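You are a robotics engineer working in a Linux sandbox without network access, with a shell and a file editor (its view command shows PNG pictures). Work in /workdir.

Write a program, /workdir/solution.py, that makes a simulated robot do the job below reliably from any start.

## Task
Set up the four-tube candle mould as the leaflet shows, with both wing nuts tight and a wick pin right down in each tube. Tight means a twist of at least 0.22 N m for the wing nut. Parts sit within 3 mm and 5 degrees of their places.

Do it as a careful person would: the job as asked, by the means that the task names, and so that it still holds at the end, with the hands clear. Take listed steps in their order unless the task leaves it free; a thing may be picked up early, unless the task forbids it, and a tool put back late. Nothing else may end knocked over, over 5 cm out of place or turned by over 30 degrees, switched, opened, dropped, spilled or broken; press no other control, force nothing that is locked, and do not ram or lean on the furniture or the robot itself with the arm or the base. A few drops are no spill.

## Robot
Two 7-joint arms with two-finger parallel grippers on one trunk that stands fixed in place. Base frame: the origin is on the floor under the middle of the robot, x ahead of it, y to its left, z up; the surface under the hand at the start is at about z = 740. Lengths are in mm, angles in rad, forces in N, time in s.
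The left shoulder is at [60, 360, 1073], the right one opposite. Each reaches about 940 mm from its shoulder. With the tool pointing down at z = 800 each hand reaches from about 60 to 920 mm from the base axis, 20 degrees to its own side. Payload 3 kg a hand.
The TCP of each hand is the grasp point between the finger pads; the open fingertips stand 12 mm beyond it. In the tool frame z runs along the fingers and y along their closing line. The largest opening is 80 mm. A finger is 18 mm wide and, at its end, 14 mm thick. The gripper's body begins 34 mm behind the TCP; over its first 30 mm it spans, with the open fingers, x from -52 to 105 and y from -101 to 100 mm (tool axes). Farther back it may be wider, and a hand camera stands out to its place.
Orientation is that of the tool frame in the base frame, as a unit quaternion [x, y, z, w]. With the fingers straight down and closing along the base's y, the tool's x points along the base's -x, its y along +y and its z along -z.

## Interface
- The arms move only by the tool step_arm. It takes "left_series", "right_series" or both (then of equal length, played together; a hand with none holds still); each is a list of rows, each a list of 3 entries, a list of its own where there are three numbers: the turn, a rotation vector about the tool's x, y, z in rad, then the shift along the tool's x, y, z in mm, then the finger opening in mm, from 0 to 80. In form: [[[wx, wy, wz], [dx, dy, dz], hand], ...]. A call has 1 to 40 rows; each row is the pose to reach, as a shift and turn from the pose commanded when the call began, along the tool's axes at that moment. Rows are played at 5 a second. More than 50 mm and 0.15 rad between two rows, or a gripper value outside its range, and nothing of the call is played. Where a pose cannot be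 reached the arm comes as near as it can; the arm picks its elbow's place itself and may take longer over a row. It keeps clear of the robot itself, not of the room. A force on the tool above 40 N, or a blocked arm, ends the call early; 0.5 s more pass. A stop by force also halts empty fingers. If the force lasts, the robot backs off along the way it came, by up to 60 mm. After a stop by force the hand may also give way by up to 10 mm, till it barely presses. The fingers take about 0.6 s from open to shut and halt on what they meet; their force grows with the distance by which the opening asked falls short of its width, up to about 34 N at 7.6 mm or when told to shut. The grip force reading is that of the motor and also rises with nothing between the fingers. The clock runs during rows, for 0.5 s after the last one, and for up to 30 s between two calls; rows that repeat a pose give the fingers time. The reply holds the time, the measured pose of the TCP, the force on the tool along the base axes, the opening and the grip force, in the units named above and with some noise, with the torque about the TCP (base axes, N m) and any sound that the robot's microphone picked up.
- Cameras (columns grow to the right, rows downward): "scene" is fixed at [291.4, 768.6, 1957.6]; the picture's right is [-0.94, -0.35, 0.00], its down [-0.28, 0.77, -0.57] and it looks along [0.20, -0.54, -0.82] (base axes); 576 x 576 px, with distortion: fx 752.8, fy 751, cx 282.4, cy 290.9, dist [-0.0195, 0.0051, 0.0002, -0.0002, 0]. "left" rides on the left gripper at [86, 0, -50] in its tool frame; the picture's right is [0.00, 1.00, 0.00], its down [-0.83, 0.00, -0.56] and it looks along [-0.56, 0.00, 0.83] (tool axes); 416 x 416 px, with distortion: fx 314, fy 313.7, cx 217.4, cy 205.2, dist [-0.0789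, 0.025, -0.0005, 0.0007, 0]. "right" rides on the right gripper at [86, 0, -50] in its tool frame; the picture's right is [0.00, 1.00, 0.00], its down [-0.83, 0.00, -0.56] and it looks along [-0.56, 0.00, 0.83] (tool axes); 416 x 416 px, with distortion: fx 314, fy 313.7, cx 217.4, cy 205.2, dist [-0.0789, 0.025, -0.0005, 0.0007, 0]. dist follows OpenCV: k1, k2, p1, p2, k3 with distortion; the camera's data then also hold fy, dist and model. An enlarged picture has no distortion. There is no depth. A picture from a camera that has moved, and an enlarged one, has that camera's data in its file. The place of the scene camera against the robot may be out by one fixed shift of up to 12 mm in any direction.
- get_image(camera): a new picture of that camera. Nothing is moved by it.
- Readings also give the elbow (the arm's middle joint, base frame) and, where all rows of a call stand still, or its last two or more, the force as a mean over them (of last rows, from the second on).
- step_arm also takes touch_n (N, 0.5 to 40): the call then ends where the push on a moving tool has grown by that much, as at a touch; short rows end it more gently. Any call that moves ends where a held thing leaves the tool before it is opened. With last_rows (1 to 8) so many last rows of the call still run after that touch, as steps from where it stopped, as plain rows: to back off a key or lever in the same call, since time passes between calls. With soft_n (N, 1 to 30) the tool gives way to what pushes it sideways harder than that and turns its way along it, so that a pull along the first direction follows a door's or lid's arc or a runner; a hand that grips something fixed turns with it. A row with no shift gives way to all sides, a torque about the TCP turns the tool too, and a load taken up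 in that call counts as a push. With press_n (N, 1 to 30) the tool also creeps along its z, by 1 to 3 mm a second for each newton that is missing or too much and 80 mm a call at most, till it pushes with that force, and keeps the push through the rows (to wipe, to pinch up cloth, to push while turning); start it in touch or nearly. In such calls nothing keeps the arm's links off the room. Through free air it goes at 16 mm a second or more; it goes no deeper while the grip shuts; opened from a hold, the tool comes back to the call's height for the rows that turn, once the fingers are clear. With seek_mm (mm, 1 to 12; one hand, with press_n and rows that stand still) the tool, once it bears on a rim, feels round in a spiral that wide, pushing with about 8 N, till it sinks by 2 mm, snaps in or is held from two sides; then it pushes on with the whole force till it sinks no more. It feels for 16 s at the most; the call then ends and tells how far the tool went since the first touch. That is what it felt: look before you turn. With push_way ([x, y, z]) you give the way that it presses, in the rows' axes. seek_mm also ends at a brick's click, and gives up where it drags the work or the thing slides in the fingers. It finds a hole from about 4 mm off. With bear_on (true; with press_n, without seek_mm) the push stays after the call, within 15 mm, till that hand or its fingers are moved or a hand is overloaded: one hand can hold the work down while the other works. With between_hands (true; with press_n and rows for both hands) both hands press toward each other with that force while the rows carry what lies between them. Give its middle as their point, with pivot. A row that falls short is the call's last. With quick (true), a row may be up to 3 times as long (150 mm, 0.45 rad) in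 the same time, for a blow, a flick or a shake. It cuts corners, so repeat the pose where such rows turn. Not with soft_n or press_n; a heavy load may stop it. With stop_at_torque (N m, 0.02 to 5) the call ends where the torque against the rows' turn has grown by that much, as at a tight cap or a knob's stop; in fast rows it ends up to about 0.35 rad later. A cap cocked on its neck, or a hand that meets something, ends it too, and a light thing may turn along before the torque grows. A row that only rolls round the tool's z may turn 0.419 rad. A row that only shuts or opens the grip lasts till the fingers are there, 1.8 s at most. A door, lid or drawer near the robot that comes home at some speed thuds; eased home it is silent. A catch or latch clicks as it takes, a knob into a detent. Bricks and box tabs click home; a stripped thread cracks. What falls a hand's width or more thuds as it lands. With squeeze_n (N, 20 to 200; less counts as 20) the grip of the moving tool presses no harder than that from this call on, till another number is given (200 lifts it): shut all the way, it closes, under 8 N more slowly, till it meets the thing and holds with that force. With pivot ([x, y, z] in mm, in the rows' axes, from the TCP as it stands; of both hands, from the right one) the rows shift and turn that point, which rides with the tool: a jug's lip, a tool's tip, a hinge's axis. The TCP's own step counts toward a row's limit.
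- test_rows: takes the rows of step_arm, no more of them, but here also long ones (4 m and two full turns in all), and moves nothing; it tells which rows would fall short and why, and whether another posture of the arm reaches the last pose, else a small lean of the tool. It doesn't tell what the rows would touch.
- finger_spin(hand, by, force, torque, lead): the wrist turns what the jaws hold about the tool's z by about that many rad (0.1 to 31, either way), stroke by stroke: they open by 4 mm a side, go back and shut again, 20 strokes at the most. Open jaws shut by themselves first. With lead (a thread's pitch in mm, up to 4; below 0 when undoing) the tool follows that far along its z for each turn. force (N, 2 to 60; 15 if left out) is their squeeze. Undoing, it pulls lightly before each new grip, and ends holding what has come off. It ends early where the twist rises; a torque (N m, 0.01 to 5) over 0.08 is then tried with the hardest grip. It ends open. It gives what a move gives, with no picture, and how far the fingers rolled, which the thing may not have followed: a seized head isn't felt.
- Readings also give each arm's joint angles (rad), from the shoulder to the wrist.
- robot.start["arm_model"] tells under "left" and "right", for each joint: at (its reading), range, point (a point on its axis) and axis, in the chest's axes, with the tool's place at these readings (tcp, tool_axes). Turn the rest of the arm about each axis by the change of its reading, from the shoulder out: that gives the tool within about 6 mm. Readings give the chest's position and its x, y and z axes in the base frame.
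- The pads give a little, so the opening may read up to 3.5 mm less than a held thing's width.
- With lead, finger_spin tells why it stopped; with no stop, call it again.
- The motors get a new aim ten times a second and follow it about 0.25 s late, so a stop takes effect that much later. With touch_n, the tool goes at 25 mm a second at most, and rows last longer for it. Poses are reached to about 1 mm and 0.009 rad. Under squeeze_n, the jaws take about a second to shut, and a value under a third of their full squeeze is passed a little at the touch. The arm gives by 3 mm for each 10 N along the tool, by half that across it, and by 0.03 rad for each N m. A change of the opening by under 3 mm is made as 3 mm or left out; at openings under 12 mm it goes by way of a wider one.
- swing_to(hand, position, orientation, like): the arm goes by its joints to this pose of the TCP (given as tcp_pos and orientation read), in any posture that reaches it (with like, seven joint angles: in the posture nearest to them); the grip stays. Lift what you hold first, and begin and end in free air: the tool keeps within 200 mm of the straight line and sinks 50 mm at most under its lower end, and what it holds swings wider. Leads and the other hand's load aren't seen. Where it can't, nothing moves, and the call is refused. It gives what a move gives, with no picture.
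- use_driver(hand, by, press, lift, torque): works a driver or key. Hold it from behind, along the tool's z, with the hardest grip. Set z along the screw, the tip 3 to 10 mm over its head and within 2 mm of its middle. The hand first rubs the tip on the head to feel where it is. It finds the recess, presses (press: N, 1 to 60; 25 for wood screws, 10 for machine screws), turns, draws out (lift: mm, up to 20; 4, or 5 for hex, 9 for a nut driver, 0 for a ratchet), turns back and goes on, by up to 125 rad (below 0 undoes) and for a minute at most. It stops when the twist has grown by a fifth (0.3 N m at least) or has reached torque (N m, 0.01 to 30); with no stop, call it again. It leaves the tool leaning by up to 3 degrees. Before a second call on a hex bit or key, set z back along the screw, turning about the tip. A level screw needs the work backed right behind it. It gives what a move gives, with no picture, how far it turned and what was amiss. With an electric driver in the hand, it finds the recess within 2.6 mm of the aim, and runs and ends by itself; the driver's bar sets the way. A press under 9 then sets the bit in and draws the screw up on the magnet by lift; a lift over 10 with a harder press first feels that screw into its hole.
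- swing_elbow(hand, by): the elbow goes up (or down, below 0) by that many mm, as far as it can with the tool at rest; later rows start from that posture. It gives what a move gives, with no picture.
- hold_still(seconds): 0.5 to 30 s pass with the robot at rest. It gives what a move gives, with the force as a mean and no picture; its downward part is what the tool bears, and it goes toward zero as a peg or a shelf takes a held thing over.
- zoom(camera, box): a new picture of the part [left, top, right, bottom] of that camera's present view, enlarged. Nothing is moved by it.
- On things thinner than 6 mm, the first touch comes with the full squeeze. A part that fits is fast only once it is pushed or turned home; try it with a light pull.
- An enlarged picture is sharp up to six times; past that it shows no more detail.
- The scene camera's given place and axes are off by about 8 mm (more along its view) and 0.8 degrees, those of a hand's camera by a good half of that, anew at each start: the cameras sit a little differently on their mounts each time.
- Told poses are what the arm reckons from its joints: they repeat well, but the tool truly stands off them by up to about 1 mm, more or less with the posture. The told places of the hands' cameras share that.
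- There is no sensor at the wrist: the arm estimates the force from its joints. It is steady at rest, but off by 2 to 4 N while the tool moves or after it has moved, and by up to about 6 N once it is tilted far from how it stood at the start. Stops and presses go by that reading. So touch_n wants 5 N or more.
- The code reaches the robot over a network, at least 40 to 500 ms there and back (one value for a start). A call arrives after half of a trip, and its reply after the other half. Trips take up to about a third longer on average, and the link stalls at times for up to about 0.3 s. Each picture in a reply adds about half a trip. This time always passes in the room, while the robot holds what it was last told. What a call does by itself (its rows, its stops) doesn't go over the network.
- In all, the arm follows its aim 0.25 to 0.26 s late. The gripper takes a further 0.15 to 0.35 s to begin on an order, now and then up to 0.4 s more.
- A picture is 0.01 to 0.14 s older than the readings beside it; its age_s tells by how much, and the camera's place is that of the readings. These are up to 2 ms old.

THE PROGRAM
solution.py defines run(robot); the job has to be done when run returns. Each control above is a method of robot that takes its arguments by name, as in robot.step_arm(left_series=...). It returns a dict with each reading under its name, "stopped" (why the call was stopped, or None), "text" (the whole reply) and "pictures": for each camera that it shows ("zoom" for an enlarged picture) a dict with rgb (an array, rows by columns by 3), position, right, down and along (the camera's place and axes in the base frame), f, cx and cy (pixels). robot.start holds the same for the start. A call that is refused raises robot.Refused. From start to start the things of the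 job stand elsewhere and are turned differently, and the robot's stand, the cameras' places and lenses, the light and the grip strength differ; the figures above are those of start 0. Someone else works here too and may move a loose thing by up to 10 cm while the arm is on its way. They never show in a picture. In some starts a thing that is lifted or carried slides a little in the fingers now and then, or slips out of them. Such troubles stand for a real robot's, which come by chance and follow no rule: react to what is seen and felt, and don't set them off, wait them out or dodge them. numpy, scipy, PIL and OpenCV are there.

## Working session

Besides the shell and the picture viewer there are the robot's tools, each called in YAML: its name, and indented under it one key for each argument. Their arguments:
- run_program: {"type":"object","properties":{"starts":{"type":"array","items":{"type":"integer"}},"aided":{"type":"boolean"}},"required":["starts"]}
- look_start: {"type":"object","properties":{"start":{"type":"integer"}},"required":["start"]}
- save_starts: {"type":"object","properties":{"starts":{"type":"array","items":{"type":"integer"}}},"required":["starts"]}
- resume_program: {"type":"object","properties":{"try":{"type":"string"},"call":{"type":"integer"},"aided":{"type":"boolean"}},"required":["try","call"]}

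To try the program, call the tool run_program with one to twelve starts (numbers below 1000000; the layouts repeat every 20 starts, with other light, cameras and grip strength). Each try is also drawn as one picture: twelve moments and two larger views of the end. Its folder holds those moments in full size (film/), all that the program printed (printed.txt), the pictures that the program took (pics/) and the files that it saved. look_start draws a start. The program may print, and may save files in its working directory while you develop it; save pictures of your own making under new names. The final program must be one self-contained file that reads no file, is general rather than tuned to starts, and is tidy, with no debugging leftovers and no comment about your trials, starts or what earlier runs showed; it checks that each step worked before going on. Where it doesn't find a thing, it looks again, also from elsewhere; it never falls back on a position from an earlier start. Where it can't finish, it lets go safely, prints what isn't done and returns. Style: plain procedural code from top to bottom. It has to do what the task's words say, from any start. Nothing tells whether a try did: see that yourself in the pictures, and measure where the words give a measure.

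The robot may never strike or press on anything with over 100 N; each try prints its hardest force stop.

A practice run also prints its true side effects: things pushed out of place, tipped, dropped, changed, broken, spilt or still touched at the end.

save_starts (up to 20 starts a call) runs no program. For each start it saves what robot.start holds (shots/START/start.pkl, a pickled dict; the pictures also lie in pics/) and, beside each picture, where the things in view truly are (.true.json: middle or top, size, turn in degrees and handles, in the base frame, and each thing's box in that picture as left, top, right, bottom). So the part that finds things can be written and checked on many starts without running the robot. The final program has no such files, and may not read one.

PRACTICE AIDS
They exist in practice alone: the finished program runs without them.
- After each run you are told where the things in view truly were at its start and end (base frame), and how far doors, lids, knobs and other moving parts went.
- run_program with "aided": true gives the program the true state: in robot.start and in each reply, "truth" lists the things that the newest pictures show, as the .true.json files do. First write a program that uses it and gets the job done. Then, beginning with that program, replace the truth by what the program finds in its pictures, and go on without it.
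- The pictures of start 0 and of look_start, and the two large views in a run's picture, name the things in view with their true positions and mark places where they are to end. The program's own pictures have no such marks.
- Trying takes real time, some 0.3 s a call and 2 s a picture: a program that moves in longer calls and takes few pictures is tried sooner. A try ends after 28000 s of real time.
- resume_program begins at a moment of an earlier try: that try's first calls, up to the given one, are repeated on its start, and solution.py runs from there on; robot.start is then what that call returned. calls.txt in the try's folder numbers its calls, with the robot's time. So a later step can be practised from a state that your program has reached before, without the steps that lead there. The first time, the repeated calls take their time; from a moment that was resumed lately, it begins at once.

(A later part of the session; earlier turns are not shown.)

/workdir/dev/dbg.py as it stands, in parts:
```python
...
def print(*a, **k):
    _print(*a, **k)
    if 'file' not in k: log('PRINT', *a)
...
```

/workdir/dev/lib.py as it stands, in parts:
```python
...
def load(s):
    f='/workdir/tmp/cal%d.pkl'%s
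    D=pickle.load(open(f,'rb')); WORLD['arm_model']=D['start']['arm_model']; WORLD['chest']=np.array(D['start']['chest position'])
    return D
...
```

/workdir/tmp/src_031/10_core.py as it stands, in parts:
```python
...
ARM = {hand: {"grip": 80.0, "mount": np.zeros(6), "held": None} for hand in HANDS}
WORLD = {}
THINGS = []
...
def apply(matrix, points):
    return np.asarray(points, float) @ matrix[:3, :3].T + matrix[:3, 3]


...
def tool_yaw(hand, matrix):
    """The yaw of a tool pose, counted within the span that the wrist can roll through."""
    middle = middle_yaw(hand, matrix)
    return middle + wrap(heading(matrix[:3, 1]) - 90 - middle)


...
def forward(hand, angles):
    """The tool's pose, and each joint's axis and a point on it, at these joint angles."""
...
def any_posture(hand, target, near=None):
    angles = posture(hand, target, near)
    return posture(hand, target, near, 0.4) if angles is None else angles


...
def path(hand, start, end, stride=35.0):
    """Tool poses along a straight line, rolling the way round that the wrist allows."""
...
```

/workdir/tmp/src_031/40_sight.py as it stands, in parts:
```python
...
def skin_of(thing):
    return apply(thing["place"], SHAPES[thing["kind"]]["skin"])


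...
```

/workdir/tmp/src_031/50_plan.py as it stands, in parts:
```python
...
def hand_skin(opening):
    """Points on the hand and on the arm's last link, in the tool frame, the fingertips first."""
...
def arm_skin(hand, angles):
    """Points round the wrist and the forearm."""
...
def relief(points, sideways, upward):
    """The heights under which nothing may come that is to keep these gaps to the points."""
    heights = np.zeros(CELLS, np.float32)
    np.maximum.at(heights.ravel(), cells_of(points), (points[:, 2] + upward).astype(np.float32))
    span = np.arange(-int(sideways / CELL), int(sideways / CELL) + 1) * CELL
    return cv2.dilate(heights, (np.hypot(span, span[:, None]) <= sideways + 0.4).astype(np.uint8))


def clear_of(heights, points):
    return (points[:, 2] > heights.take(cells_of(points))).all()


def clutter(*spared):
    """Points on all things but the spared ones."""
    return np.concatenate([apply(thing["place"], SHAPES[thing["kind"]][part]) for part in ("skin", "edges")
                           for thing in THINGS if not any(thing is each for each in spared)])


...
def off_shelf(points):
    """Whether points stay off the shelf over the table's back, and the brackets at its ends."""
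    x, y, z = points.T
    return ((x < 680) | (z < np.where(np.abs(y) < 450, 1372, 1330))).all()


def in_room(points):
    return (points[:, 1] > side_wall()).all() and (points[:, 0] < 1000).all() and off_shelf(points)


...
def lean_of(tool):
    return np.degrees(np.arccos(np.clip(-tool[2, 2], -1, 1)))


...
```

```bash
cd /workdir; export OMP_NUM_THREADS=1 OPENBLAS_NUM_THREADS=1; grep -n "" runs/031_start131/log.txt | sed -n 125,152p | cut -c1-230
cat > tmp/wr2.py <<'E'
import sys; sys.path.insert(0,'dev')
from lib import *
for f in sys.argv[1:]:
    S=pickle.load(open(f,'rb')); ARM.update(S['ARM']); WORLD.update(S['WORLD']); THINGS[:]=S['THINGS']; hand=S['hand']; target=S['target']
    start, held = ARM[hand]["pose"], ARM[hand]["held"]
    print(f,hand,'start',start[:3,3],'lean %.0f yaw %.0f'%(lean_of(start),tool_yaw(hand,start)),'target',target[:3,3],'lean %.0f yaw %.0f'%(lean_of(target),tool_yaw(hand,target)), ARM[hand]['angles'],'held',held and held['kind'])
    skin = np.concatenate([hand_skin(60)] + ([apply(np.linalg.inv(start), skin_of(held))] if held else []))
    for name,tool,a in (('start',start,ARM[hand]['angles']),('target',target,any_posture(hand,target))):
        if a is None: print(name,'no posture'); continue
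        for nm,p in (('hand',apply(forward(hand,a)[0],skin)),('arm',arm_skin(hand,a))):
            q=p[p[:,0]>=680]
            print('  ',name,nm,'in_room',in_room(p),'shelf',off_shelf(p),'top beyond 680', q[q[:,2].argmax()] if len(q) else None, 'clear10',clear_of(relief(clutter(held),10,10),p),'minz',p[:,2].min().round())
E
python3 tmp/wr2.py runs/031_start131/noroute_0161.pkl runs/031_start131/noroute_0179.pkl runs/031_start132/noroute_0{574,604,726,747}.pkl runs/031_start135/noroute*.pkl
```

```text
125:[154 313]   let go tube [674.94 317.86 912.68] F [0.5 0.2 1.4]
126:[158 319] swing_to l {'hand': 'left'} pos [ 688.1  317.7 1066.3] F [-0.2 -0.5  4. ] M [ 0.   -0.15 -0.02] open 80.0 | 
127:[159 321] swing_to l {'hand': 'left'} pos [ 681.4  318.1 1077.6] F [ 3.1 -0.9 -0.1] M [0.04 0.25 0.  ] open 80.0 | 
128:[161 322] NO ROUTE left [ 651.55  382.08 1070.01]
129:[161 322] NO ROUTE left [ 685.38  330.52 1076.67]
130:[161 322] NO ROUTE left [ 635.75  262.13 1070.01]
131:[161 322] NO ROUTE left [ 533.68  369.38 1041.26]
132:[161 322] NO ROUTE left [ 584.33  285.04 1062.83]
133:[161 322] NO ROUTE left [ 674.87  299.49 1076.56]
134:[161 322] search tube 1 [([467, 311, 759], 91)]
135:[161 322] NO ROUTE left [483.92 310.71 987.53]
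136:[161 322] NO ROUTE left [454.08 346.94 985.04]
137:[161 322] NO ROUTE left [467.5  310.99 988.1 ]
138:[161 322] NO ROUTE left [445.15 279.13 985.04]
139:[161 322] NO ROUTE left [373.65 344.78 966.84]
140:[161 322] NO ROUTE left [411.43 290.39 980.76]
141:[161 322] NO ROUTE left [467.27 285.56 986.8 ]
142:[161 322] TAKE tube left cost 0.2 lean 0 yaw -0  open 48 [676.13 396.91 838.  ] to seat
143:[161 322] NO ROUTE left [676.13 396.91 882.  ]
144:[161 322] PRINT Setback: no free way for the left hand
145:[162 336] hold_still r {'seconds': 1.5} pos [ 329.8 -349.6 1330.4] F [-1.4  1.6 -0.2] M [-0.1  -0.23  0.08] open 80.0 | 
146:[162 336] TAKE tube left cost 0.3 lean 0 yaw 30  open 48 [676.13 396.91 838.  ] to seat
147:[162 336] NO ROUTE left [676.13 396.91 882.  ]
148:[162 336] PRINT Setback: no free way for the left hand
149:[163 339] hold_still r {'seconds': 1.5} pos [ 329.8 -349.6 1330.4] F [-0.9  1.7 -0.2] M [-0.11 -0.18  0.08] open 80.0 | 
150:[163 339] TAKE tube left cost 0.4 lean 0 yaw -30  open 48 [676.13 396.91 838.  ] to seat
151:[163 339] NO ROUTE left [676.13 396.91 882.  ]
152:[163 339] PRINT Setback: no free way for the left hand
runs/031_start131/noroute_0161.pkl left start [ 681.7  317.8 1076.6] lean 28 yaw -0 target [676.13 396.91 882.  ] lean 0 yaw -0 [0.05 0.62 0.01 1.12 0.02 1.89 0.06] held None
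   start hand in_room True shelf True top beyond 680 [ 770.81  317.5  1366.65] clear10 True minz 1062.0
   start arm in_room False shelf False top beyond 680 [ 681.09  317.79 1373.44] clear10 True minz 1175.0
   target hand in_room True shelf True top beyond 680 [ 734.07  396.9  1180.  ] clear10 True minz 870.0
   target arm in_room True shelf True top beyond 680 None clear10 True minz 1020.0
runs/031_start131/noroute_0179.pkl left start [ 681.7  317.8 1076.5] lean 28 yaw -0 target [ 330.  350. 1330.] lean 0 yaw 0 [0.05 0.62 0.01 1.12 0.02 1.89 0.06] held None
   start hand in_room True shelf True top beyond 680 [ 770.81  317.5  1366.65] clear10 True minz 1062.0
   start arm in_room False shelf False top beyond 680 [ 681.09  317.79 1373.44] clear10 True minz 1175.0
   target hand in_room True shelf True top beyond 680 None clear10 True minz 1318.0
   target arm in_room True shelf True top beyond 680 None clear10 True minz 1247.0
runs/031_start132/noroute_0574.pkl right start [ 330.7 -350.3 1330.5] lean 0 yaw 0 target [ 857.58 -258.62  987.53] lean 28 yaw -0 [ 0.03 -0.78  0.    2.08 -0.    1.85  0.03] held None
   start hand in_room True shelf True top beyond 680 None clear10 True minz 1318.0
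   start arm in_room True shelf True top beyond 680 None clear10 True minz 1247.0
target no posture
runs/031_start132/noroute_0604.pkl right start [710.2 -24.2 792.4] lean 10 yaw -0 target [682.52 -23.97 987.53] lean 28 yaw 0 [ 0.47  1.04 -0.03  1.14  0.11  1.12  0.41] held None
   start hand in_room True shelf True top beyond 680 [ 705.05  -24.89 1095.72] clear10 True minz 779.0
   start arm in_room True shelf True top beyond 680 [ 685.37 -113.58 1090.75] clear10 True minz 938.0
target no posture
runs/031_start132/noroute_0726.pkl right start [ 723.3  176.1 1053. ] lean 22 yaw 187 target [ 728.13  178.77 1073.14] lean 23 yaw 187 [ 0.78  1.1  -0.17  0.5  -0.09  1.23 -2.52] held pin
   start hand in_room True shelf True top beyond 680 [ 680.97  174.84 1305.3 ] clear10 True minz 890.0
   start arm in_room True shelf True top beyond 680 [ 681.31   67.39 1237.96] clear10 True minz 1037.0
target no posture
runs/031_start132/noroute_0747.pkl right start [ 722.4  175.4 1059.4] lean 23 yaw 187 target [ 330. -350. 1330.] lean 0 yaw -0 [ 0.79  1.1  -0.23  0.49 -0.03  1.24 -2.53] held None
   start hand in_room True shelf True top beyond 680 [ 680.4   168.05 1311.47] clear10 True minz 1044.0
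   start arm in_room True shelf True top beyond 680 None clear10 True minz 1037.0
   target hand in_room True shelf True top beyond 680 None clear10 True minz 1318.0
   target arm in_room True shelf True top beyond 680 None clear10 True minz 1247.0
runs/031_start135/noroute_0084.pkl left start [507.2 -36.7 812.8] lean 13 yaw -47 target [305.61 314.97 864.33] lean 12 yaw -165 [ 0.7   0.62  0.03  1.84 -0.05  0.9  -0.06] held None
   start hand in_room True shelf True top beyond 680 None clear10 True minz 799.0
   start arm in_room True shelf True top beyond 680 None clear10 True minz 965.0
target no posture
runs/031_start135/noroute_0085.pkl left start [507.2 -36.7 812.7] lean 13 yaw -47 target [307.67 330.67 864.33] lean 12 yaw -30 [ 0.7   0.62  0.03  1.84 -0.05  0.9  -0.06] held None
   start hand in_room True shelf True top beyond 680 None clear10 True minz 800.0
   start arm in_room True shelf True top beyond 680 None clear10 True minz 965.0
target no posture
runs/031_start135/noroute_0086.pkl left start [507.2 -36.7 812.7] lean 13 yaw -47 target [305.61 314.97 864.33] lean 12 yaw -165 [ 0.7   0.62  0.03  1.84 -0.05  0.9  -0.06] held None
   start hand in_room True shelf True top beyond 680 None clear10 True minz 800.0
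   start arm in_room True shelf True top beyond 680 None clear10 True minz 965.0
target no posture
```

```bash
cd /workdir; export OMP_NUM_THREADS=1 OPENBLAS_NUM_THREADS=1; grep -n "" runs/031_start132/log.txt | grep -nE "TAKE|PRINT|CHECKPOINT|NO ROUTE|search|let go" | sed -n '/CHECKPOINT.*pin/,$p' | cut -c1-200 | head -80; echo; grep -E "TAKE|PRINT|NO ROUTE" runs/031_start135/log.txt | cut -c1-200 | head -40
```

```text
420:420:[574 1142] CHECKPOINT pin -78
421:421:[574 1142] NO ROUTE right [ 857.58 -258.62  987.53]
433:433:[589 1166] TAKE pin right cost 17.3 lean 12 yaw 122  open 17 [ 816.85 -218.75  755.11] to rest [621.   -24.   746.48] tip 90
445:445:[602 1221]   let go pin [620.59 -23.5  743.09] F [-1.3  1.2  3.3]
446:446:[604 1224] NO ROUTE right [682.52 -23.97 987.53]
451:451:[611 1233] TAKE pin right cost 6.4 lean 36 yaw 180  open 27 [594.06 -26.44 755.91] to rest [668.45 170.91 880.24] tip 0
464:464:[626 1283]   let go pin [668.84 171.09 879.81] F [-2.2  0.2  3.4]
465:465:[628 1286] TAKE pin left cost 0.7 lean 0 yaw 71  open 27 [668.45 170.91 908.24] to seat
486:486:[648 1338]   let go pin [565.09 158.89 876.03] F [ 0.  -0.7  0.8]
489:489:[651 1341] CHECKPOINT pin -26
490:490:[651 1341] TAKE pin right cost 0.6 lean 0 yaw 1  open 27 [ 648.11 -299.97  902.42] to seat
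510:510:[671 1391]   let go pin [617.26 165.89 875.95] F [-1.6 -0.7  1.5]
513:513:[674 1394] CHECKPOINT pin 26
514:514:[674 1394] TAKE pin right cost 3.0 lean 12 yaw -0  open 27 [ 600.2  -304.11  902.73] to seat
533:533:[691 1444]   let go pin [668.61 171.11 876.89] F [-0.9 -0.2  2.8]
536:536:[694 1448] CHECKPOINT pin 78
537:537:[694 1448] TAKE pin right cost 5.8 lean 32 yaw -1  open 27 [ 546.6  -303.61  903.15] to seat
575:575:[725 1515] PRINT Setback: the right hand did not get through (out of reach)
577:577:[726 1517] NO ROUTE right [ 728.13  178.77 1073.14]
578:578:[726 1517] PRINT Setback: no free way for the right hand
580:580:[727 1519] NO ROUTE right [ 728.13  178.77 1073.14]
581:581:[727 1519] PRINT Setback: no free way for the right hand
583:583:[728 1521] NO ROUTE right [ 728.13  178.77 1073.14]
584:584:[728 1521] PRINT Setback: no free way for the right hand
586:586:[729 1524] NO ROUTE right [ 728.13  178.77 1073.14]
587:587:[729 1524] PRINT Setback: no free way for the right hand
589:589:[730 1526] NO ROUTE right [ 728.13  178.77 1073.14]
590:590:[730 1526] PRINT Setback: no free way for the right hand
592:592:[731 1528] NO ROUTE right [ 728.13  178.77 1073.14]
593:593:[731 1528] PRINT Setback: no free way for the right hand
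595:595:[732 1530] NO ROUTE right [ 728.13  178.77 1073.14]
596:596:[732 1530] PRINT Setback: no free way for the right hand
598:598:[733 1532] NO ROUTE right [ 728.13  178.77 1073.14]
599:599:[733 1532] PRINT Setback: no free way for the right hand
601:601:[734 1535] NO ROUTE right [ 728.13  178.77 1073.14]
602:602:[734 1535] PRINT Setback: no free way for the right hand
604:604:[735 1537] NO ROUTE right [ 728.13  178.77 1073.14]
605:605:[735 1537] PRINT Setback: no free way for the right hand
607:607:[736 1539] NO ROUTE right [ 728.13  178.77 1073.14]
608:608:[736 1539] PRINT Setback: no free way for the right hand
610:610:[737 1541] NO ROUTE right [ 728.13  178.77 1073.14]
611:611:[737 1541] PRINT Setback: no free way for the right hand
613:613:[738 1544] NO ROUTE right [ 728.13  178.77 1073.14]
614:614:[738 1544] PRINT Setback: no free way for the right hand
616:616:[739 1546] NO ROUTE right [ 728.13  178.77 1073.14]
617:617:[739 1546] PRINT Setback: no free way for the right hand
619:619:[740 1548] NO ROUTE right [ 728.13  178.77 1073.14]
620:620:[740 1548] PRINT Setback: no free way for the right hand
622:622:[741 1550] NO ROUTE right [ 728.13  178.77 1073.14]
623:623:[741 1550] PRINT Setback: no free way for the right hand
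625:625:[742 1552] NO ROUTE right [ 728.13  178.77 1073.14]
626:626:[742 1552] PRINT Setback: no free way for the right hand
628:628:[743 1554] NO ROUTE right [ 728.13  178.77 1073.14]
629:629:[743 1554] PRINT Setback: no free way for the right hand
631:631:[744 1557] NO ROUTE right [ 728.13  178.77 1073.14]
632:632:[744 1557] PRINT Setback: no free way for the right hand
633:633:[744 1557] PRINT Stopped: too many setbacks with the pin
635:635:[745 1559]   let go pin [715.   175.44 988.79] F [-0.9  1.5  1.9]
638:638:[747 1562] NO ROUTE right [ 330. -350. 1330.]
639:639:[747 1562] PRINT The right hand stays where it is: no free way for the right hand
640:640:[747 1562] PRINT Not done: pin at +78 mm
641:641:[747 1562] CHECKPOINT end

[24 42] TAKE former left cost 2.4 lean 12 yaw -30  open 43 [338.74 234.67 776.29] to seat
[44 115] TAKE former left cost 2.5 lean 12 yaw 15  open 43 [394.88 375.97 776.29] to seat
[64 162] TAKE former left cost 3.3 lean 12 yaw -120  open 43 [403.33 243.5  776.29] to seat
[84 206] TAKE former left cost 9.5 lean 12 yaw -165 slanted open 43 [323.68 319.81 776.29] to seat
[84 206] NO ROUTE left [305.61 314.97 864.33]
[84 206] PRINT Setback: no free way for the left hand
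[85 226] TAKE former left cost 10.4 lean 12 yaw -30 slanted open 43 [323.88 321.31 776.29] to seat
[85 226] NO ROUTE left [307.67 330.67 864.33]
[85 226] PRINT Setback: no free way for the left hand
[86 242] TAKE former left cost 11.5 lean 12 yaw -165 slanted open 43 [323.68 319.81 776.29] to seat
[86 242] NO ROUTE left [305.61 314.97 864.33]
[86 242] PRINT Setback: no free way for the left hand
[87 262] TAKE former left cost 3.6 lean 21 yaw -15  open 54 [327.84 319.72 764.07] to rest [359.99 316.   744.  ] tip 0
[103 319] TAKE former left cost 4.1 lean 12 yaw -15  open 43 [361.9  315.48 776.29] to seat
[122 357] TAKE tube left cost 0.4 lean 0 yaw -0  open 48 [544.08 381.09 842.  ] to seat
[143 398] TAKE tube left cost 0.0 lean 0 yaw -15  open 48 [548.03 280.34 842.  ] to seat
[163 437] TAKE tube left cost 0.2 lean 0 yaw -15  open 48 [475.72 254.99 842.  ] to seat
[181 469] TAKE tube left cost 0.3 lean 0 yaw -0  open 48 [476.1  348.21 842.  ] to seat
[214 521] TAKE trough right cost 3.6 lean 21 yaw 2  open 70 [ 427.52 -255.88  772.49] to seat
[232 559] TAKE spacer right cost 9.4 lean 6 yaw -105  open 32 [ 485.95 -317.9   758.55] to seat
[252 618] TAKE spacer right cost 5.5 lean 0 yaw 75  open 32 [ 560.19 -344.9   769.5 ] to rest [ 563.99 -261.99  744.  ] tip 0
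[267 673] TAKE spacer right cost 2.0 lean 0 yaw 14  open 32 [ 563.99 -261.99  758.  ] to seat
[300 726] TAKE nut right cost 11.5 lean 45 yaw 112 slanted open 55 [ 398.17 -310.65  759.75] to rest [ 361.09 -262.    746.47] tip 18
[318 764] TAKE nut right cost 2.2 lean 12 yaw -16  open 55 [ 361.29 -262.06  760.98] to seat
[454 986] TAKE nut right cost 13.6 lean 24 yaw 82 slanted open 20 [ 336.83 -348.15  766.12] to rest [ 362.12 -148.13  747.99] tip 90
[478 1031] TAKE nut right cost 9.8 lean 42 yaw 120  open 55 [ 352.11 -132.8   755.84] to rest [ 362.34 -136.    743.24] tip 24
[493 1063] TAKE nut right cost 1.6 lean 12 yaw -15  open 55 [ 362.54 -136.05  756.98] to seat
[636 1296] TAKE pin right cost 19.8 lean 24 yaw 9  open 49 [ 598.23 -321.13  766.12] to rest [ 436.09 -253.06  750.61] tip 90
[644 1335] PRINT Setback: the fingers did not get hold of the pin
[667 1375] TAKE pin right cost 6.6 lean 42 yaw 115  open 27 [ 566.07 -307.73  760.31] to rest [470.66   3.04 880.39] tip 0
[685 1426] TAKE pin left cost 0.6 lean 0 yaw -121  open 27 [470.66   3.04 908.39] to seat
[708 1475] TAKE pin right cost 0.9 lean 1 yaw 1  open 27 [ 504.36 -396.38  903.58] to seat
[731 1527] TAKE pin right cost 1.2 lean 1 yaw 1  open 27 [ 455.09 -402.6   904.1 ] to seat
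[751 1576] TAKE pin right cost 1.6 lean 1 yaw 1  open 27 [ 403.87 -403.53  903.2 ] to seat
[774 1634] PRINT The mould is set up.
```

```bash
cd /workdir; cat src/70_handle.py
```

```text
# ---------------------------------------------------------------- taking and putting

# For each part: the height of its seat in the frame, how far above that it enters, and round which height and how
# widely the mould's edges are looked at to aim it.
SEATS = {"former": (6.0, 8.0, 14, 48), "tube": (24.0, 12.0, 28, 32), "trough": (128.0, 35.0, 134, 170),
         "spacer": (137.2, 25.6, 156, 14), "nut": (154.2, 8.6, 158, 14), "pin": (137.2, 122.0, 137, 40)}
# How far a held thing may have slid along and swung round the tool's axes, the likeliest first.
HELD_SLACKS = ((1.5, 0.4, 1.5, 0.7, 2.5, 0.7), (2, 0.4, 9, 0.7, 2.5, 0.7), (5, 0.4, 6, 1, 10, 1), (6, 1, 6, 5, 18, 6))


def mould():
    return things("frame")[0]["place"]


def has_slipped(hand):
    return bool(ARM[hand]["held"]) and ARM[hand]["opening"] < max(ARM[hand]["width"] - 6, 0.4 * ARM[hand]["width"])


def check_hold(hand):
    if has_slipped(hand):
        raise Trouble("the %s slipped out of the fingers" % ARM[hand]["held"]["kind"])


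def creep(robot, hand, *targets, stride=2.0, touch=7.0):
    """Go on slowly, as far as the last pose or till something is touched."""
    move(robot, hand, *targets, stride=stride, touch_n=touch)
    check_hold(hand)


def press(robot, hand, poses, force, **options):
    """Go through tool poses while pushing straight down."""
    play(robot, {hand: poses}, press_n=force, push_way=(-ARM[hand]["pose"][2, :3]).tolist(), **options)
    check_hold(hand)


def tips_height(tool):
    return apply(tool, [[-9, 0, 12], [9, 0, 12]])[:, 2].min()


def rise_over(thing, tool, way):
    """How far the tool has to draw back for its fingertips to be level with a thing's top."""
    return (skin_of(thing)[:, 2].max() - tips_height(tool)) / way[2]


def take(robot, plan):
    """Come over a thing, see exactly where it is, grip it and lift it."""
    hand, thing, target = plan["hand"], plan["thing"], plan["tool"]
    kind, way = thing["kind"], way_out(target, plan["slanted"])
    rise = rise_over(thing, target, way)
    back = max(RUN_IN * plan["slanted"], rise + 20)
    travel(robot, hand, shifted(target, back * way), plan["opening"])
    if plan["slanted"]:
        go(robot, hand, shifted(target, (rise + 20) * way), stride=15.0)
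    before, views = thing["place"], [close_up(robot, hand, skin_of(thing))]
    fit(thing, views, np.array(thing["slack"]) * [1, 1, 0.25, 1, 1, 1])
    if kind == "pin" and upright(thing):
        fit_spin(thing, views, 90)
    seen = thing["place"] @ np.linalg.inv(before) @ target
    target = pose(seen[:3, 3], rot_z(heading(seen[:3, 1]) - heading(target[:3, 1])) @ target[:3, :3])
    target[2, 3] = max(target[2, 3] - 0.7, plan["tool"][2, 3])
    there, moved = support(thing, views) > 0.5, not alike(target, plan["tool"], 2, 10)
    if not there or moved and gap_cost(target, plan["slanted"], plan["opening"], surroundings(thing)) > 9:
        go(robot, hand, shifted(plan["tool"], back * way), stride=15.0)
        if not there:
            forget(thing)
        raise Trouble("the %s is no longer where it was seen" % kind)
    creep(robot, hand, shifted(target, (rise + 4) * way), target, stride=4.0, touch=8.0)
    if is_at(hand, target, 3):
        if tips_height(target) < floor_at(target[:3, 3]) + 2 and not upright(thing):
            creep(robot, hand, shifted(target, -4 * UP), stride=1.0, touch=6.0)
            target = ARM[hand]["pose"]
        fingers(robot, hand, 0)
    if not max(plan["width"] - 4.5, 0.6) < ARM[hand]["opening"] < plan["width"] + 2.5:
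        fingers(robot, hand, plan["opening"])
        go(robot, hand, shifted(ARM[hand]["pose"], back * way), stride=15.0)
        forget(thing)
        raise Trouble("the fingers did not get hold of the %s" % kind)
    plan["origin"], thing["moves"] = thing["place"], thing.get("moves", 0) + 1
    ARM[hand].update(held=thing, hold=np.linalg.inv(target) @ thing["place"], width=ARM[hand]["opening"])
    lift = 70 if kind == "pin" and upright(thing) else back - 15
    go(robot, hand, shifted(target, 4 * UP), shifted(target, 4 * UP + lift * way), stride=10.0)


def sight_held(hand, view):
    """Correct where the held thing sits in the fingers, where it may have slid or swung, and tell whether it shows."""
    thing, tool = ARM[hand]["held"], ARM[hand]["pose"]
    check_hold(hand)
    is_pin, guess = thing["kind"] == "pin", thing["place"]
    views = [dict(view, focus=tool[:3, 3], reach=65) if is_pin else view]
    best, place = support(thing, views), guess
    for rank, slack in enumerate(HELD_SLACKS):
        if rank == 0 or best < (0.55 if is_pin else 0.68):
            thing["place"] = guess
            fit(thing, views, slack, tool)
            if is_pin:
                fit_spin(thing, views, 30)
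                fit(thing, views, HELD_SLACKS[0], tool)
            worth = support(thing, views) - 0.03 * rank
            best, place = (worth, thing["place"]) if worth > best else (best, place)
    known = best > (0.44 if is_pin else 0.52)
    thing["place"] = place if known else guess
    ARM[hand]["hold"] = np.linalg.inv(tool) @ thing["place"]
    return known


def sight_mould(view, focus, reach, doubt):
    """Correct the mould's place by its edges round a point, and tell whether they are there."""
    frame, views = things("frame")[0], [dict(view, focus=focus, reach=reach)]
    before = frame["place"]
    while len(outline_in(views[0], frame)[0]) < 28 and views[0]["reach"] < 100:
        views[0]["reach"] += 12
    frame["place"] = shifted(before, (TABLE - before[2, 3]) * UP)
    fit(frame, views, doubt * np.array([1, 1, 0.4, 0, 0, 0.33 if reach > 100 else 0.07]), pose(focus))
    there = support(frame, views) > 0.4
    frame["place"] = frame["place"] if there else before
    carry_parts(frame)
    return there


def over(hand, place, height):
    """The tool pose that brings the held thing so high over a place."""
    return shifted(place @ np.linalg.inv(ARM[hand]["hold"]), height * UP)


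def height_over(thing, seat):
    return thing["place"][2, 3] - (mould() @ seat)[2, 3]


def line_up(robot, hand, seat):
    """Bring the held part just over the height at which it enters its seat, by looking at both."""
    part = ARM[hand]["held"]
    _, entry, mouth, reach = SEATS[part["kind"]]
    inward = np.sign(mould()[:2, 1] @ ([60, 360 * SIDE[hand]] - mould()[:2, 3]))
    beside = pose([0, 50 * inward * (part["kind"] == "trough"), 0])
    travel(robot, hand, over(hand, mould() @ beside @ seat, entry + 32))
    for first in (True, False):
        focus = apply(mould(), [seat[0, 3], 0, mouth])
        view = close_up(robot, hand, np.concatenate([skin_of(part), focus + ring(min(reach, 80), 0, 5)[0]]))
        if not sight_held(hand, view):
            raise Trouble("the %s does not sit in the fingers as it should" % part["kind"])
        if (first or part["kind"] != "trough") and not sight_mould(view, focus, reach, 1.5 if first else 0.5):
            find_frame(robot)
            raise Trouble("the mould was not where it had been seen")
        if first:
            go(robot, hand, over(hand, mould() @ seat, entry + 18), over(hand, mould() @ seat, entry + 12), stride=10.0)


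def let_go(robot, hand):
    """Open the fingers and draw them up from the thing."""
    thing = ARM[hand]["held"]
    ARM[hand]["held"] = None
    fingers(robot, hand, int(ARM[hand]["width"]) + 10)
    go(robot, hand, shifted(ARM[hand]["pose"], (rise_over(thing, ARM[hand]["pose"], UP) + 25) * UP), stride=10.0)


def spun_like(goal, thing):
    """A place turned about its own axis as a thing is, which may have rolled in the fingers."""
    return goal @ pose([0, 0, 0], rot_z(heading(thing["place"][:3, 0] @ goal[:3, :3])))


def set_down(robot, hand, goal, tool):
    """Put the held part down on the table for the time being, with the tool in about the given pose."""
    part = ARM[hand]["held"]
    travel(robot, hand, shifted(tool, 35 * UP))
    known = sight_held(hand, close_up(robot, hand, skin_of(part)))
    goal = spun_like(goal, part) if goal[2, 2] > 0.8 else shifted(part["place"], (goal - part["place"])[:3, 3])
    creep(robot, hand, over(hand, goal, 10), over(hand, goal, -3))
    if known and skin_of(part)[:, 2].min() > floor_at(goal[:3, 3]) + 12:
        go(robot, hand, over(hand, goal, 32), stride=15.0)
        raise Trouble("something is in the way of the %s" % part["kind"])
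    let_go(robot, hand)
    part.update(place=goal, slack=(4, 4, 4, 8, 8, 8), studied=False)
    if goal[2, 2] > 0.8:
        count_as_standing(part)
    if not known:
        forget(part)
        raise Trouble("the %s was put down unseen" % part["kind"])


def feed_pin(robot, hand, goal):
    """Lower the held pin to a place in a tube; if its tip lands beside the former's funnel, try to either side."""
    pin, seat = ARM[hand]["held"], seat_of("pin", 0)
    level = shifted(goal, (mould() @ seat - goal)[2, 3] * UP)
    across = unit(np.cross(ARM[hand]["pose"][:3, 1], UP))
    for offset in (0, 7, -7, 12, -12):
        aside, height = shifted(level, offset * across), height_over(pin, seat)
        creep(robot, hand, over(hand, aside, height), over(hand, aside, 14), over(hand, goal, 0), stride=4.0)
        if height_over(pin, seat) < 16.5:
            return
        go(robot, hand, shifted(ARM[hand]["pose"], 10 * UP), stride=5.0)
    go(robot, hand, over(hand, level, height_over(pin, seat)), over(hand, level, SEATS["pin"][1] + 32), stride=10.0)
    raise Trouble("the pin did not find its way into the former")


def stand_in_tube(robot, hand, goal, tool):
    """Stand a pin that is held from the side in a tube, from where it can be taken from above."""
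    pin = ARM[hand]["held"]
    travel(robot, hand, shifted(tool, (SEATS["pin"][1] + 30) * UP))
    if not sight_held(hand, close_up(robot, hand, skin_of(pin))):
        raise Trouble("the pin does not sit in the fingers as it should")
    goal = spun_like(goal, pin)
    feed_pin(robot, hand, goal)
    let_go(robot, hand)
    pin["place"] = pose([goal[0, 3], goal[1, 3], mould()[2, 3] + SEATS["pin"][0]], rot_z(heading(goal[:3, 0])))
    pin["slack"] = (4, 4, 4, 1, 1, 22)


def sits_right(robot, hand, part, seat):
    """Whether a picture shows a part in its seat; if so it counts as a part of the mould from now on."""
    views, spin = [close_up(robot, hand, skin_of(part))], 0 if part["kind"] in TURNED else 3
    for guess in (mould() @ seat, part["place"]):
        part["place"], part["slack"] = guess, (1.5, 1.5, 2, 3, 3, spin)
        fit(part, views, part["slack"])
        if part["kind"] == "pin":
            fit_spin(part, views, 90)
        if support(part, views) > 0.5:
            if alike(part["place"], mould() @ seat, 2.6, 3.5):
                part["seat"] = seat
                carry_parts(things("frame")[0])
            break
    return "seat" in part


def put_in(robot, hand, seat):
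    """Lower the held part into its seat, feeling for the way in if it catches, and let go."""
    part = ARM[hand]["held"]
    kind, entry = part["kind"], SEATS[part["kind"]][1]
    line_up(robot, hand, seat)
    if kind == "pin":
        feed_pin(robot, hand, shifted(mould() @ seat, -5 * UP))
    else:
        creep(robot, hand, over(hand, mould() @ seat, entry + 3), over(hand, mould() @ seat, -5))
    for _ in range(2):
        if height_over(part, seat) > 2:
            press(robot, hand, [ARM[hand]["pose"]] * 3, 10, seek_mm=2.5)
    if height_over(part, seat) > (6 if kind == "pin" else entry - 4):
        go(robot, hand, shifted(ARM[hand]["pose"], (entry + 25 - height_over(part, seat)) * UP), stride=10.0)
        raise Trouble("the %s did not go in" % kind)
    let_go(robot, hand)
    if not sits_right(robot, hand, part, seat):
        raise Trouble("the %s does not sit right" % kind)
```

```bash
cd /workdir; sed -n 514,577p runs/031_start132/log.txt | cut -c1-260; sed -n 633,641p runs/031_start132/log.txt | cut -c1-260
```

```text
[674 1394] TAKE pin right cost 3.0 lean 12 yaw -0  open 27 [ 600.2  -304.11  902.73] to seat
[677 1406] swing_to r {'hand': 'right'} pos [676.2 -74.4 967.9] F [-0.8 -1.3 -0.6] M [ 0.29 -0.19  0.  ] open 26.7 | 
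[678 1408] swing_to r {'hand': 'right'} pos [ 599.9 -304.2  956.6] F [-0.3  1.2  0.6] M [-0.08 -0.1   0.  ] open 26.7 | 
[680 1410]   fit#171 pin  [ 2.64 -0.46 -0.66] [-0.26 -0.19  0.65] sup 0.76 at [ 600.74 -303.88  870.53]
[680 1410]   fit#172 pin  [-0.01 -0.14 -0.14] [ 0.03  0.01 -0.08] sup 0.76 at [ 600.87 -303.88  870.39]
[681 1416] step_arm r {'touch_n': 8.0} pos [ 603.7 -304.4  902.5] F [-1.6 -0.8  0.9] M [ 0.18 -0.25  0.14] open 26.7 | 
[683 1420]   width 11.9
[684 1423] swing_to r {'hand': 'right'} pos [ 697.4 -155.1 1019.3] F [-0.2 -1.  -0.3] M [ 0.06 -0.14  0.09] open 11.9 | 
[685 1425] swing_to r {'hand': 'right'} pos [ 721.1   14.5 1048.5] F [-0.4 -0.1  0.2] M [ 0.13 -0.19  0.06] open 11.9 | 
[686 1428] swing_to r {'hand': 'right'} pos [ 669.8  171.  1063. ] F [-1.3  0.6  0.2] M [-0.02 -0.29  0.04] open 11.9 | 
[688 1430]   fit#173 pin held [-0.57  0.41  0.33] [-0.16  1.45  0.05] sup 0.68 at [ 668.28  173.25 1031.79]
[688 1430]   fit#174 pin held [ 0.01  0.01 -0.  ] [0.02 0.06 0.02] sup 0.68 at [ 668.26  173.25 1031.79]
[688 1430]   fit#175 pin held [-0.18  0.02  0.12] [0.05 0.21 0.03] sup 0.68 at [ 668.34  173.26 1031.71]
[688 1430]   fit#176 frame  [-0.47  0.19  0.35] [0.   0.   0.01] sup 0.82 at [642.12 168.85 740.35]
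[690 1434]   fit#177 pin held [-0.03 -0.   -0.43] [-0.02 -0.26 -0.49] sup 0.65 at [ 667.85  171.77 1011.89]
[690 1434]   fit#178 pin held [-0.01 -0.    0.02] [-0.01 -0.05  0.37] sup 0.66 at [ 667.85  171.76 1011.92]
[690 1434]   fit#179 pin held [-0.05 -0.01  0.04] [-0.03  0.04 -0.05] sup 0.66 at [ 667.89  171.76 1011.89]
[690 1434]   fit#180 frame  [ 0.5  -0.09  0.1 ] [0. 0. 0.] sup 0.80 at [642.62 168.76 740.1 ]
[691 1444] step_arm r {'touch_n': 7.0} pos [669.6 171.  909.1] F [-0.9 -0.2  2.8] M [ 0.09 -0.14  0.18] open 11.9 | stopped in row 38 (right hand): touch
[691 1444]   let go pin [668.61 171.11 876.89] F [-0.9 -0.2  2.8]
[694 1448]   fit#181 pin  [-0.38 -0.2  -0.84] [ 0.33 -0.41 -0.54] sup 0.77 at [667.88 171.54 876.47]
[694 1448]   fit#182 pin  [0.   0.02 0.01] [ 0.02 -0.   -0.01] sup 0.77 at [667.86 171.54 876.48]
[694 1448] CHECKPOINT pin 78
[694 1448] TAKE pin right cost 5.8 lean 32 yaw -1  open 27 [ 546.6  -303.61  903.15] to seat
[697 1458] swing_to r {'hand': 'right'} pos [672.5 -99.9 950.4] F [-0.1  1.4  0.1] M [ 0.02  0.21 -0.01] open 26.7 | 
[698 1460] swing_to r {'hand': 'right'} pos [ 546.8 -302.8  957.2] F [-0.4 -0.3 -0.2] M [ 0.34  0.21 -0.17] open 26.7 | 
[700 1462]   fit#183 pin  [ 0.6  -1.05  0.31] [-2.44  0.58  0.6 ] sup 0.83 at [ 547.99 -301.98  870.8 ]
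[700 1462]   fit#184 pin  [-0.    0.07  0.25] [-0.02  0.01 -0.02] sup 0.83 at [ 547.92 -301.99  871.04]
[701 1468] step_arm r {'touch_n': 8.0} pos [ 547.9 -302.3  903.7] F [-1.5  0.2  2. ] M [0.18 0.02 0.08] open 26.7 | 
[703 1472]   width 11.9
[705 1479] swing_to r {'hand': 'right'} pos [ 665.7 -189.9 1040.1] F [-1.5 -1.2  0. ] M [ 0.19 -0.05 -0.15] open 11.9 | 
[706 1481] swing_to r {'hand': 'right'} pos [ 733.2  -20.9 1046.5] F [ 0.  -1.  -0.7] M [ 0.08 -0.17 -0.04] open 11.9 | 
[707 1483] swing_to r {'hand': 'right'} pos [ 720.9  178.5 1063.9] F [ 0.8 -1.2  1.4] M [-0.02 -0.22  0.19] open 11.9 | 
[709 1484]   fit#185 pin held [-1.81 -0.14  1.43] [-1.41  5.65 -0.38] sup 0.57 at [ 721.86  177.24 1029.25]
[709 1484]   fit#186 pin held [-0.01 -0.04 -0.18] [ 0.11 -0.02 -0.02] sup 0.56 at [ 721.84  177.24 1029.06]
[709 1484]   fit#187 pin held [-2.51 -0.26  0.7 ] [-0.41  2.5   0.2 ] sup 0.49 at [ 721.56  177.22 1027.27]
[709 1484]   fit#188 pin held [-1.9  -0.16  1.49] [-1.39  5.78 -0.41] sup 0.56 at [ 721.89  177.25 1029.16]
[709 1484]   fit#189 pin held [-0.04  0.22 -0.08] [ 0.5  -0.07 -0.76] sup 0.55 at [ 722.11  177.32 1029.11]
[709 1484]   fit#190 pin held [-2.78 -0.49  0.97] [-0.91  1.99  0.68] sup 0.50 at [ 721.43  177.33 1026.91]
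[709 1484]   fit#191 pin held [-2.33 -0.17  1.91] [-1.49  5.14 -0.01] sup 0.53 at [ 721.39  177.24 1028.55]
[709 1484]   fit#192 pin held [ 0.18  0.23 -0.09] [ 0.46  0.21 -5.29] sup 0.52 at [ 721.65  177.08 1028.48]
[709 1484]   fit#193 pin held [-2.74 -0.14  0.2 ] [-0.27  3.24  0.28] sup 0.48 at [ 721.39  177.05 1027.03]
[709 1484]   fit#194 pin held [-11.05   0.08   5.5 ] [-4.09 12.52  5.99] sup 0.41 at [ 720.09  176.65 1021.56]
[709 1484]   fit#195 pin held [-0.38 -0.23 -0.83] [-0.21 -0.73  1.4 ] sup 0.44 at [ 719.98  176.98 1020.68]
[709 1484]   fit#196 pin held [-1.21 -0.15  0.57] [-0.04  0.66 -0.33] sup 0.42 at [ 719.74  176.9  1019.57]
[709 1484]   fit#197 frame  [-0.8  -0.14  0.17] [0.   0.   0.03] sup 0.90 at [641.82 168.58 740.17]
[711 1492]   fit#198 pin held [-5.9   0.16  2.96] [ 0.27 -0.04 -0.51] sup 0.57 at [ 715.35  177.79 1005.72]
[711 1492]   fit#199 pin held [ 0.01 -0.13 -0.35] [ 0.25 -0.    0.22] sup 0.56 at [ 715.22  177.77 1005.37]
[711 1492]   fit#200 pin held [-0.73 -0.03  0.32] [ 0.09  0.4  -0.16] sup 0.56 at [ 714.97  177.74 1004.74]
[711 1492]   fit#201 frame  [ 0.24 -0.16  0.01] [0.   0.   0.01] sup 0.90 at [642.07 168.42 740.01]
[712 1495] step_arm r {'touch_n': 7.0} pos [ 725.3  177.2 1045.7] F [-0.6  0.4  0.3] M [-0.1  -0.15 -0.02] open 11.9 | right hand out of reach, approached as far as the arm can: row 2 (row 2: the arm is stretched; short by 3.0 mm and 0.0 rad)
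[713 1497]    posture right [ 724.1  175.4 1056.3] [ 0.71  1.13  0.05  0.44 -0.29  1.26 -2.5 ] None
[714 1498] step_arm r {'touch_n': 7.0} pos [ 724.1  175.4 1056.3] F [-0.3  0.1 -1.1] M [-0.11 -0.17 -0.03] open 11.9 | right hand out of reach, approached as far as the arm can: row 1 (row 1: the arm is stretched; short by 4.0 mm and 0.017 rad)
[715 1500]    posture right [ 722.4  174.6 1065.7] [ 0.73  1.12 -0.02  0.43 -0.22  1.28 -2.51] None
[716 1501] step_arm r {'touch_n': 7.0} pos [ 722.4  174.6 1065.7] F [ 0.7  0.8 -1.9] M [-0.1  -0.12 -0.12] open 11.9 | right hand out of reach, approached as far as the arm can: row 1 (row 1: the arm is stretched; short by 5.0 mm and 0.0 rad)
[717 1503] step_arm r {'touch_n': 7.0} pos [ 717.7  174.2 1052.8] F [0.6 0.7 0.7] M [ 0.05 -0.1   0.09] open 11.9 | 
[719 1507] step_arm r {'touch_n': 7.0} pos [ 716.5  176.9 1030.8] F [-0.5 -0.2  1. ] M [-0.07 -0.06  0.19] open 11.9 | stopped in row 12 (right hand): touch
[721 1510] step_arm r {'touch_n': 7.0} pos [ 725.2  177.5 1040.8] F [-0.4 -1.7 -0.5] M [ 0.09 -0.24  0.11] open 11.9 | right hand out of reach, approached as far as the arm can: row 4 (row 4: the arm is stretched; short by 5.0 mm and 0.0 rad)
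[722 1511] step_arm r {'touch_n': 7.0} pos [ 725.2  177.5 1040.7] F [-0.4 -1.7 -0.6] M [ 0.08 -0.24  0.12] open 11.9 | 
[723 1513]    posture right [ 723.9  176.7 1049.5] [ 0.77  1.11 -0.13  0.49 -0.12  1.23 -2.51] None
[725 1515] GO FAILED [ 728.13  178.77 1073.14] miss [-12.43   1.91  16.56] [-0.08  0.01  0.05] [ 0.78  1.1  -0.17  0.5  -0.09  1.23 -2.52] 4.0] right hand out of reach, approached as far as the arm can: row 1 (row 1: the arm is stretched; short by 6.0 mm and 0
[725 1515] PRINT Setback: the right hand did not get through (out of reach)
[726 1517] hold_still r {'seconds': 1.5} pos [ 723.3  176.1 1053. ] F [-0.1  0.9 -0.8] M [-0.09 -0.08 -0.03] open 11.9 | 
[726 1517] NO ROUTE right [ 728.13  178.77 1073.14]
[744 1557] PRINT Stopped: too many setbacks with the pin
[745 1559] step_arm r {'touch_n': 6.0} pos [ 723.7  176.4 1030.7] F [-0.9  1.5  1.9] M [-0.15 -0.07  0.09] open 11.9 | stopped in row 8 (right hand): touch
[745 1559]   let go pin [715.   175.44 988.79] F [-0.9  1.5  1.9]
[746 1560] step_arm r {} pos [ 723.7  176.4 1030.7] F [-1.   1.4  1.9] M [-0.15 -0.09  0.08] open 20.8 | heard: thud
[747 1562]    posture right [ 722.4  175.4 1059.4] [ 0.79  1.1  -0.23  0.49 -0.03  1.24 -2.53] None
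[747 1562] NO ROUTE right [ 330. -350. 1330.]
[747 1562] PRINT The right hand stays where it is: no free way for the right hand
[747 1562] PRINT Not done: pin at +78 mm
[747 1562] CHECKPOINT end
```

```bash
cd /workdir; cat src/80_steps.py; ls runs/031_start132/pics | tail -12; ls runs/031_start132/fits | tail -12
```

```text
# ---------------------------------------------------------------- what to move next

def seat_of(kind, x):
    return pose([x, 0, SEATS[kind][0]], rot_z(90 if kind == "pin" else 0))


def seated(kind, x):
    """The parts of a kind that sit in the mould at this place along it: one or none."""
    return [part for part in things(kind) if "seat" in part and abs(part["seat"][0, 3] - x) < 5]


def at_mould(part):
    return (np.abs(apply(np.linalg.inv(mould()), middle_of(part))[:2]) < SHAPES["frame"]["box"][1, :2]).all()


def tipped(part, degrees):
    """The attitude of a fallen part when its axis is turned to so many degrees from upright."""
    return turn([1, 0, 0], degrees) @ rot_z(-roll_of(part))


def standing_goals(part):
    """Places at which a fallen part stands up when let go, though held a little tipped; for a pin, the free tubes."""
    if part["kind"] == "pin":
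        return [(rise / 5, shifted(place, rise * UP)) for x in SLOTS if not seated("pin", x)
                for rise in (3, 12) for place in spun(mould() @ seat_of("pin", x), 15)]
    tips = (0,) if part["kind"] == "tube" else (0, 10, -10, 18, -18, 24, -24, 29, -29)
    return resting_goals(part, [(abs(tip) / 4, tipped(part, tip)) for tip in tips])


def rights(part, tool):
    """Whether a grip comes at a fallen part from its top's side, and leaves room under the hand to stand it up."""
    if tool[:3, 2] @ part["place"][:3, 2] > -0.35:
        return False
    hand, edges = apply(np.linalg.inv(part["place"]) @ tool, hand_skin(60)), SHAPES[part["kind"]]["edges"]
    return any((hand @ tipped(part, tip)[2]).min() > (edges @ tipped(part, tip)[2]).min() + 2 for tip in (29, -29))


def roomy_goals(part):
    """Free places to shift a part to; for a fallen one, priced by how well it can be taken there to be stood up."""
    if upright(part):
        return [] if part["kind"] == "pin" else resting_goals(part, [(0.0, part["place"][:3, :3])])
    around, goals, slope = surroundings(part), [], part["place"][2, 2]
    if part["kind"] == "trough":
        return resting_goals(part, [(abs(tip) / 5, turn([1, 0, 0], tip)) for tip in (0, 50, -50, 62, -62)])
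    tips = (118, -118) if part["kind"] == "former" and slope < -0.7 else (90, -90)
    attitudes = [(0.0, tipped(part, tip)) for tip in tips] + [(2 + 15 * abs(slope), part["place"][:3, :3])]
    for price, place in resting_goals(part, attitudes):
        ease, moved = 18.0, dict(part, place=place)
        for _, tool, width in grips(moved):
            if rights(moved, tool):
                ease = min([ease] + [pose_cost(hand, tool, True, round(width) + 14, around, ease) for hand in HANDS])
        goals.append((price + ease, place))
    return goals


def next_move(kind, x):
    """The plan for the next move toward filling a seat: into it if that can be, else to a handier place; or None."""
    def seat_goals(_):
        return [(0.0, place) for place in spun(mould() @ seat_of(kind, x), 180 if kind in ("trough", "pin") else 15)]

    def serves(hand, grip):
        starts_nut = kind == "nut" and goals_for is seat_goals
        return not starts_nut or best_sweep([hand], part, seat_of(kind, x), grip, FIRST_TURN + 15)[0]

    loose = [part for part in things(*HOLDS) if "seat" not in part]
    wanted = [part for part in loose if part["kind"] == kind]
    wanted = [part for part in wanted if at_mould(part)] or wanted
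    standing, fallen = ([part for part in wanted if upright(part) == state] for state in (True, False))
    gaps = [(min(np.linalg.norm(skin_of(part) - middle_of(other), axis=1).min() for other in wanted), part)
            for part in loose if wanted and part["kind"] not in (kind, "trough") and not part.get("moves")]
    beside = [part for gap, part in sorted(gaps, key=lambda entry: entry[0]) if gap < 110]
    choices = [(standing * (kind != "pin"), seat_goals, 12), (fallen, standing_goals, 22), (fallen, roomy_goals, 35),
               (standing, seat_goals, 12), (standing, roomy_goals, 18), (standing, seat_goals, 45),
               (fallen, standing_goals, 45), (wanted, roomy_goals, 60)] + [([part], roomy_goals, 60) for part in beside]
    for parts, goals_for, bound in choices:
        plan = None
        for part in parts:
            if goals_for is not roomy_goals or part.get("moves", 0) < 4:
                holds = grips(part) + (pinches(part) if goals_for is roomy_goals else [])
                plan = choose(part, holds, goals_for(part), plan["cost"] if plan else bound, serves) or plan
        if plan:
            return dict(plan, seat=np.linalg.inv(mould()) @ plan["goal"] if goals_for is seat_goals else None)
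    return None
743_zoom.json
743_zoom.png
745_zoom.json
745_zoom.png
749_zoom.json
749_zoom.png
755_zoom.json
755_zoom.png
765_zoom.json
765_zoom.png
767_zoom.json
767_zoom.png
196.jpg
196.pkl
197.jpg
197.pkl
198.jpg
198.pkl
199.jpg
199.pkl
200.jpg
200.pkl
201.jpg
201.pkl
```

```bash
cd /workdir; export OMP_NUM_THREADS=1 OPENBLAS_NUM_THREADS=1; grep -n "" runs/031_start133/log.txt | sed -n '/slipped/,$p' | grep -vE "swing_to|NO ROUTE" | cut -c1-200 | head -70; cat runs/031_start133/printed.txt | tail -40; ls runs/031_start133
```

```text
Setback: the former is no longer where it was seen
Setback: the left hand did not get through (stopped in row 6 (left hand): the held thing left the tool; the commanded pose is now the measured one)
Setback: the right arm did not get through (stopped (right hand): the held thing left the tool; the commanded pose is now the measured one)
Setback: no nut can be brought to its seat
Setback: no nut can be brought to its seat
Setback: no nut can be brought to its seat
Setback: the nut is not where it was thought to lie
Stopped: too many setbacks with the nut
Not done: nut at +125 mm, pin at -78 mm, pin at -26 mm, pin at +26 mm, pin at +78 mm
calls.txt
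film
film.png
fits
log.txt
none_0635.pkl
none_0780.pkl
none_0926.pkl
noroute_0535.pkl
noroute_0543.pkl
noroute_0570.pkl
noroute_0577.pkl
noroute_0588.pkl
noroute_0596.pkl
noroute_0622.pkl
noroute_0626.pkl
noroute_0681.pkl
noroute_0689.pkl
noroute_0715.pkl
noroute_0722.pkl
noroute_0733.pkl
noroute_0741.pkl
noroute_0767.pkl
noroute_0771.pkl
noroute_0826.pkl
noroute_0834.pkl
noroute_0861.pkl
noroute_0868.pkl
noroute_0879.pkl
noroute_0887.pkl
noroute_0913.pkl
noroute_0917.pkl
pics
printed.txt
solution.py
state_0024.pkl
state_0069.pkl
state_0088.pkl
state_0107.pkl
state_0125.pkl
state_0146.pkl
state_0166.pkl
state_0184.pkl
state_0202.pkl
state_0235.pkl
state_0255.pkl
state_0301.pkl
state_0437.pkl
state_1009.pkl
```

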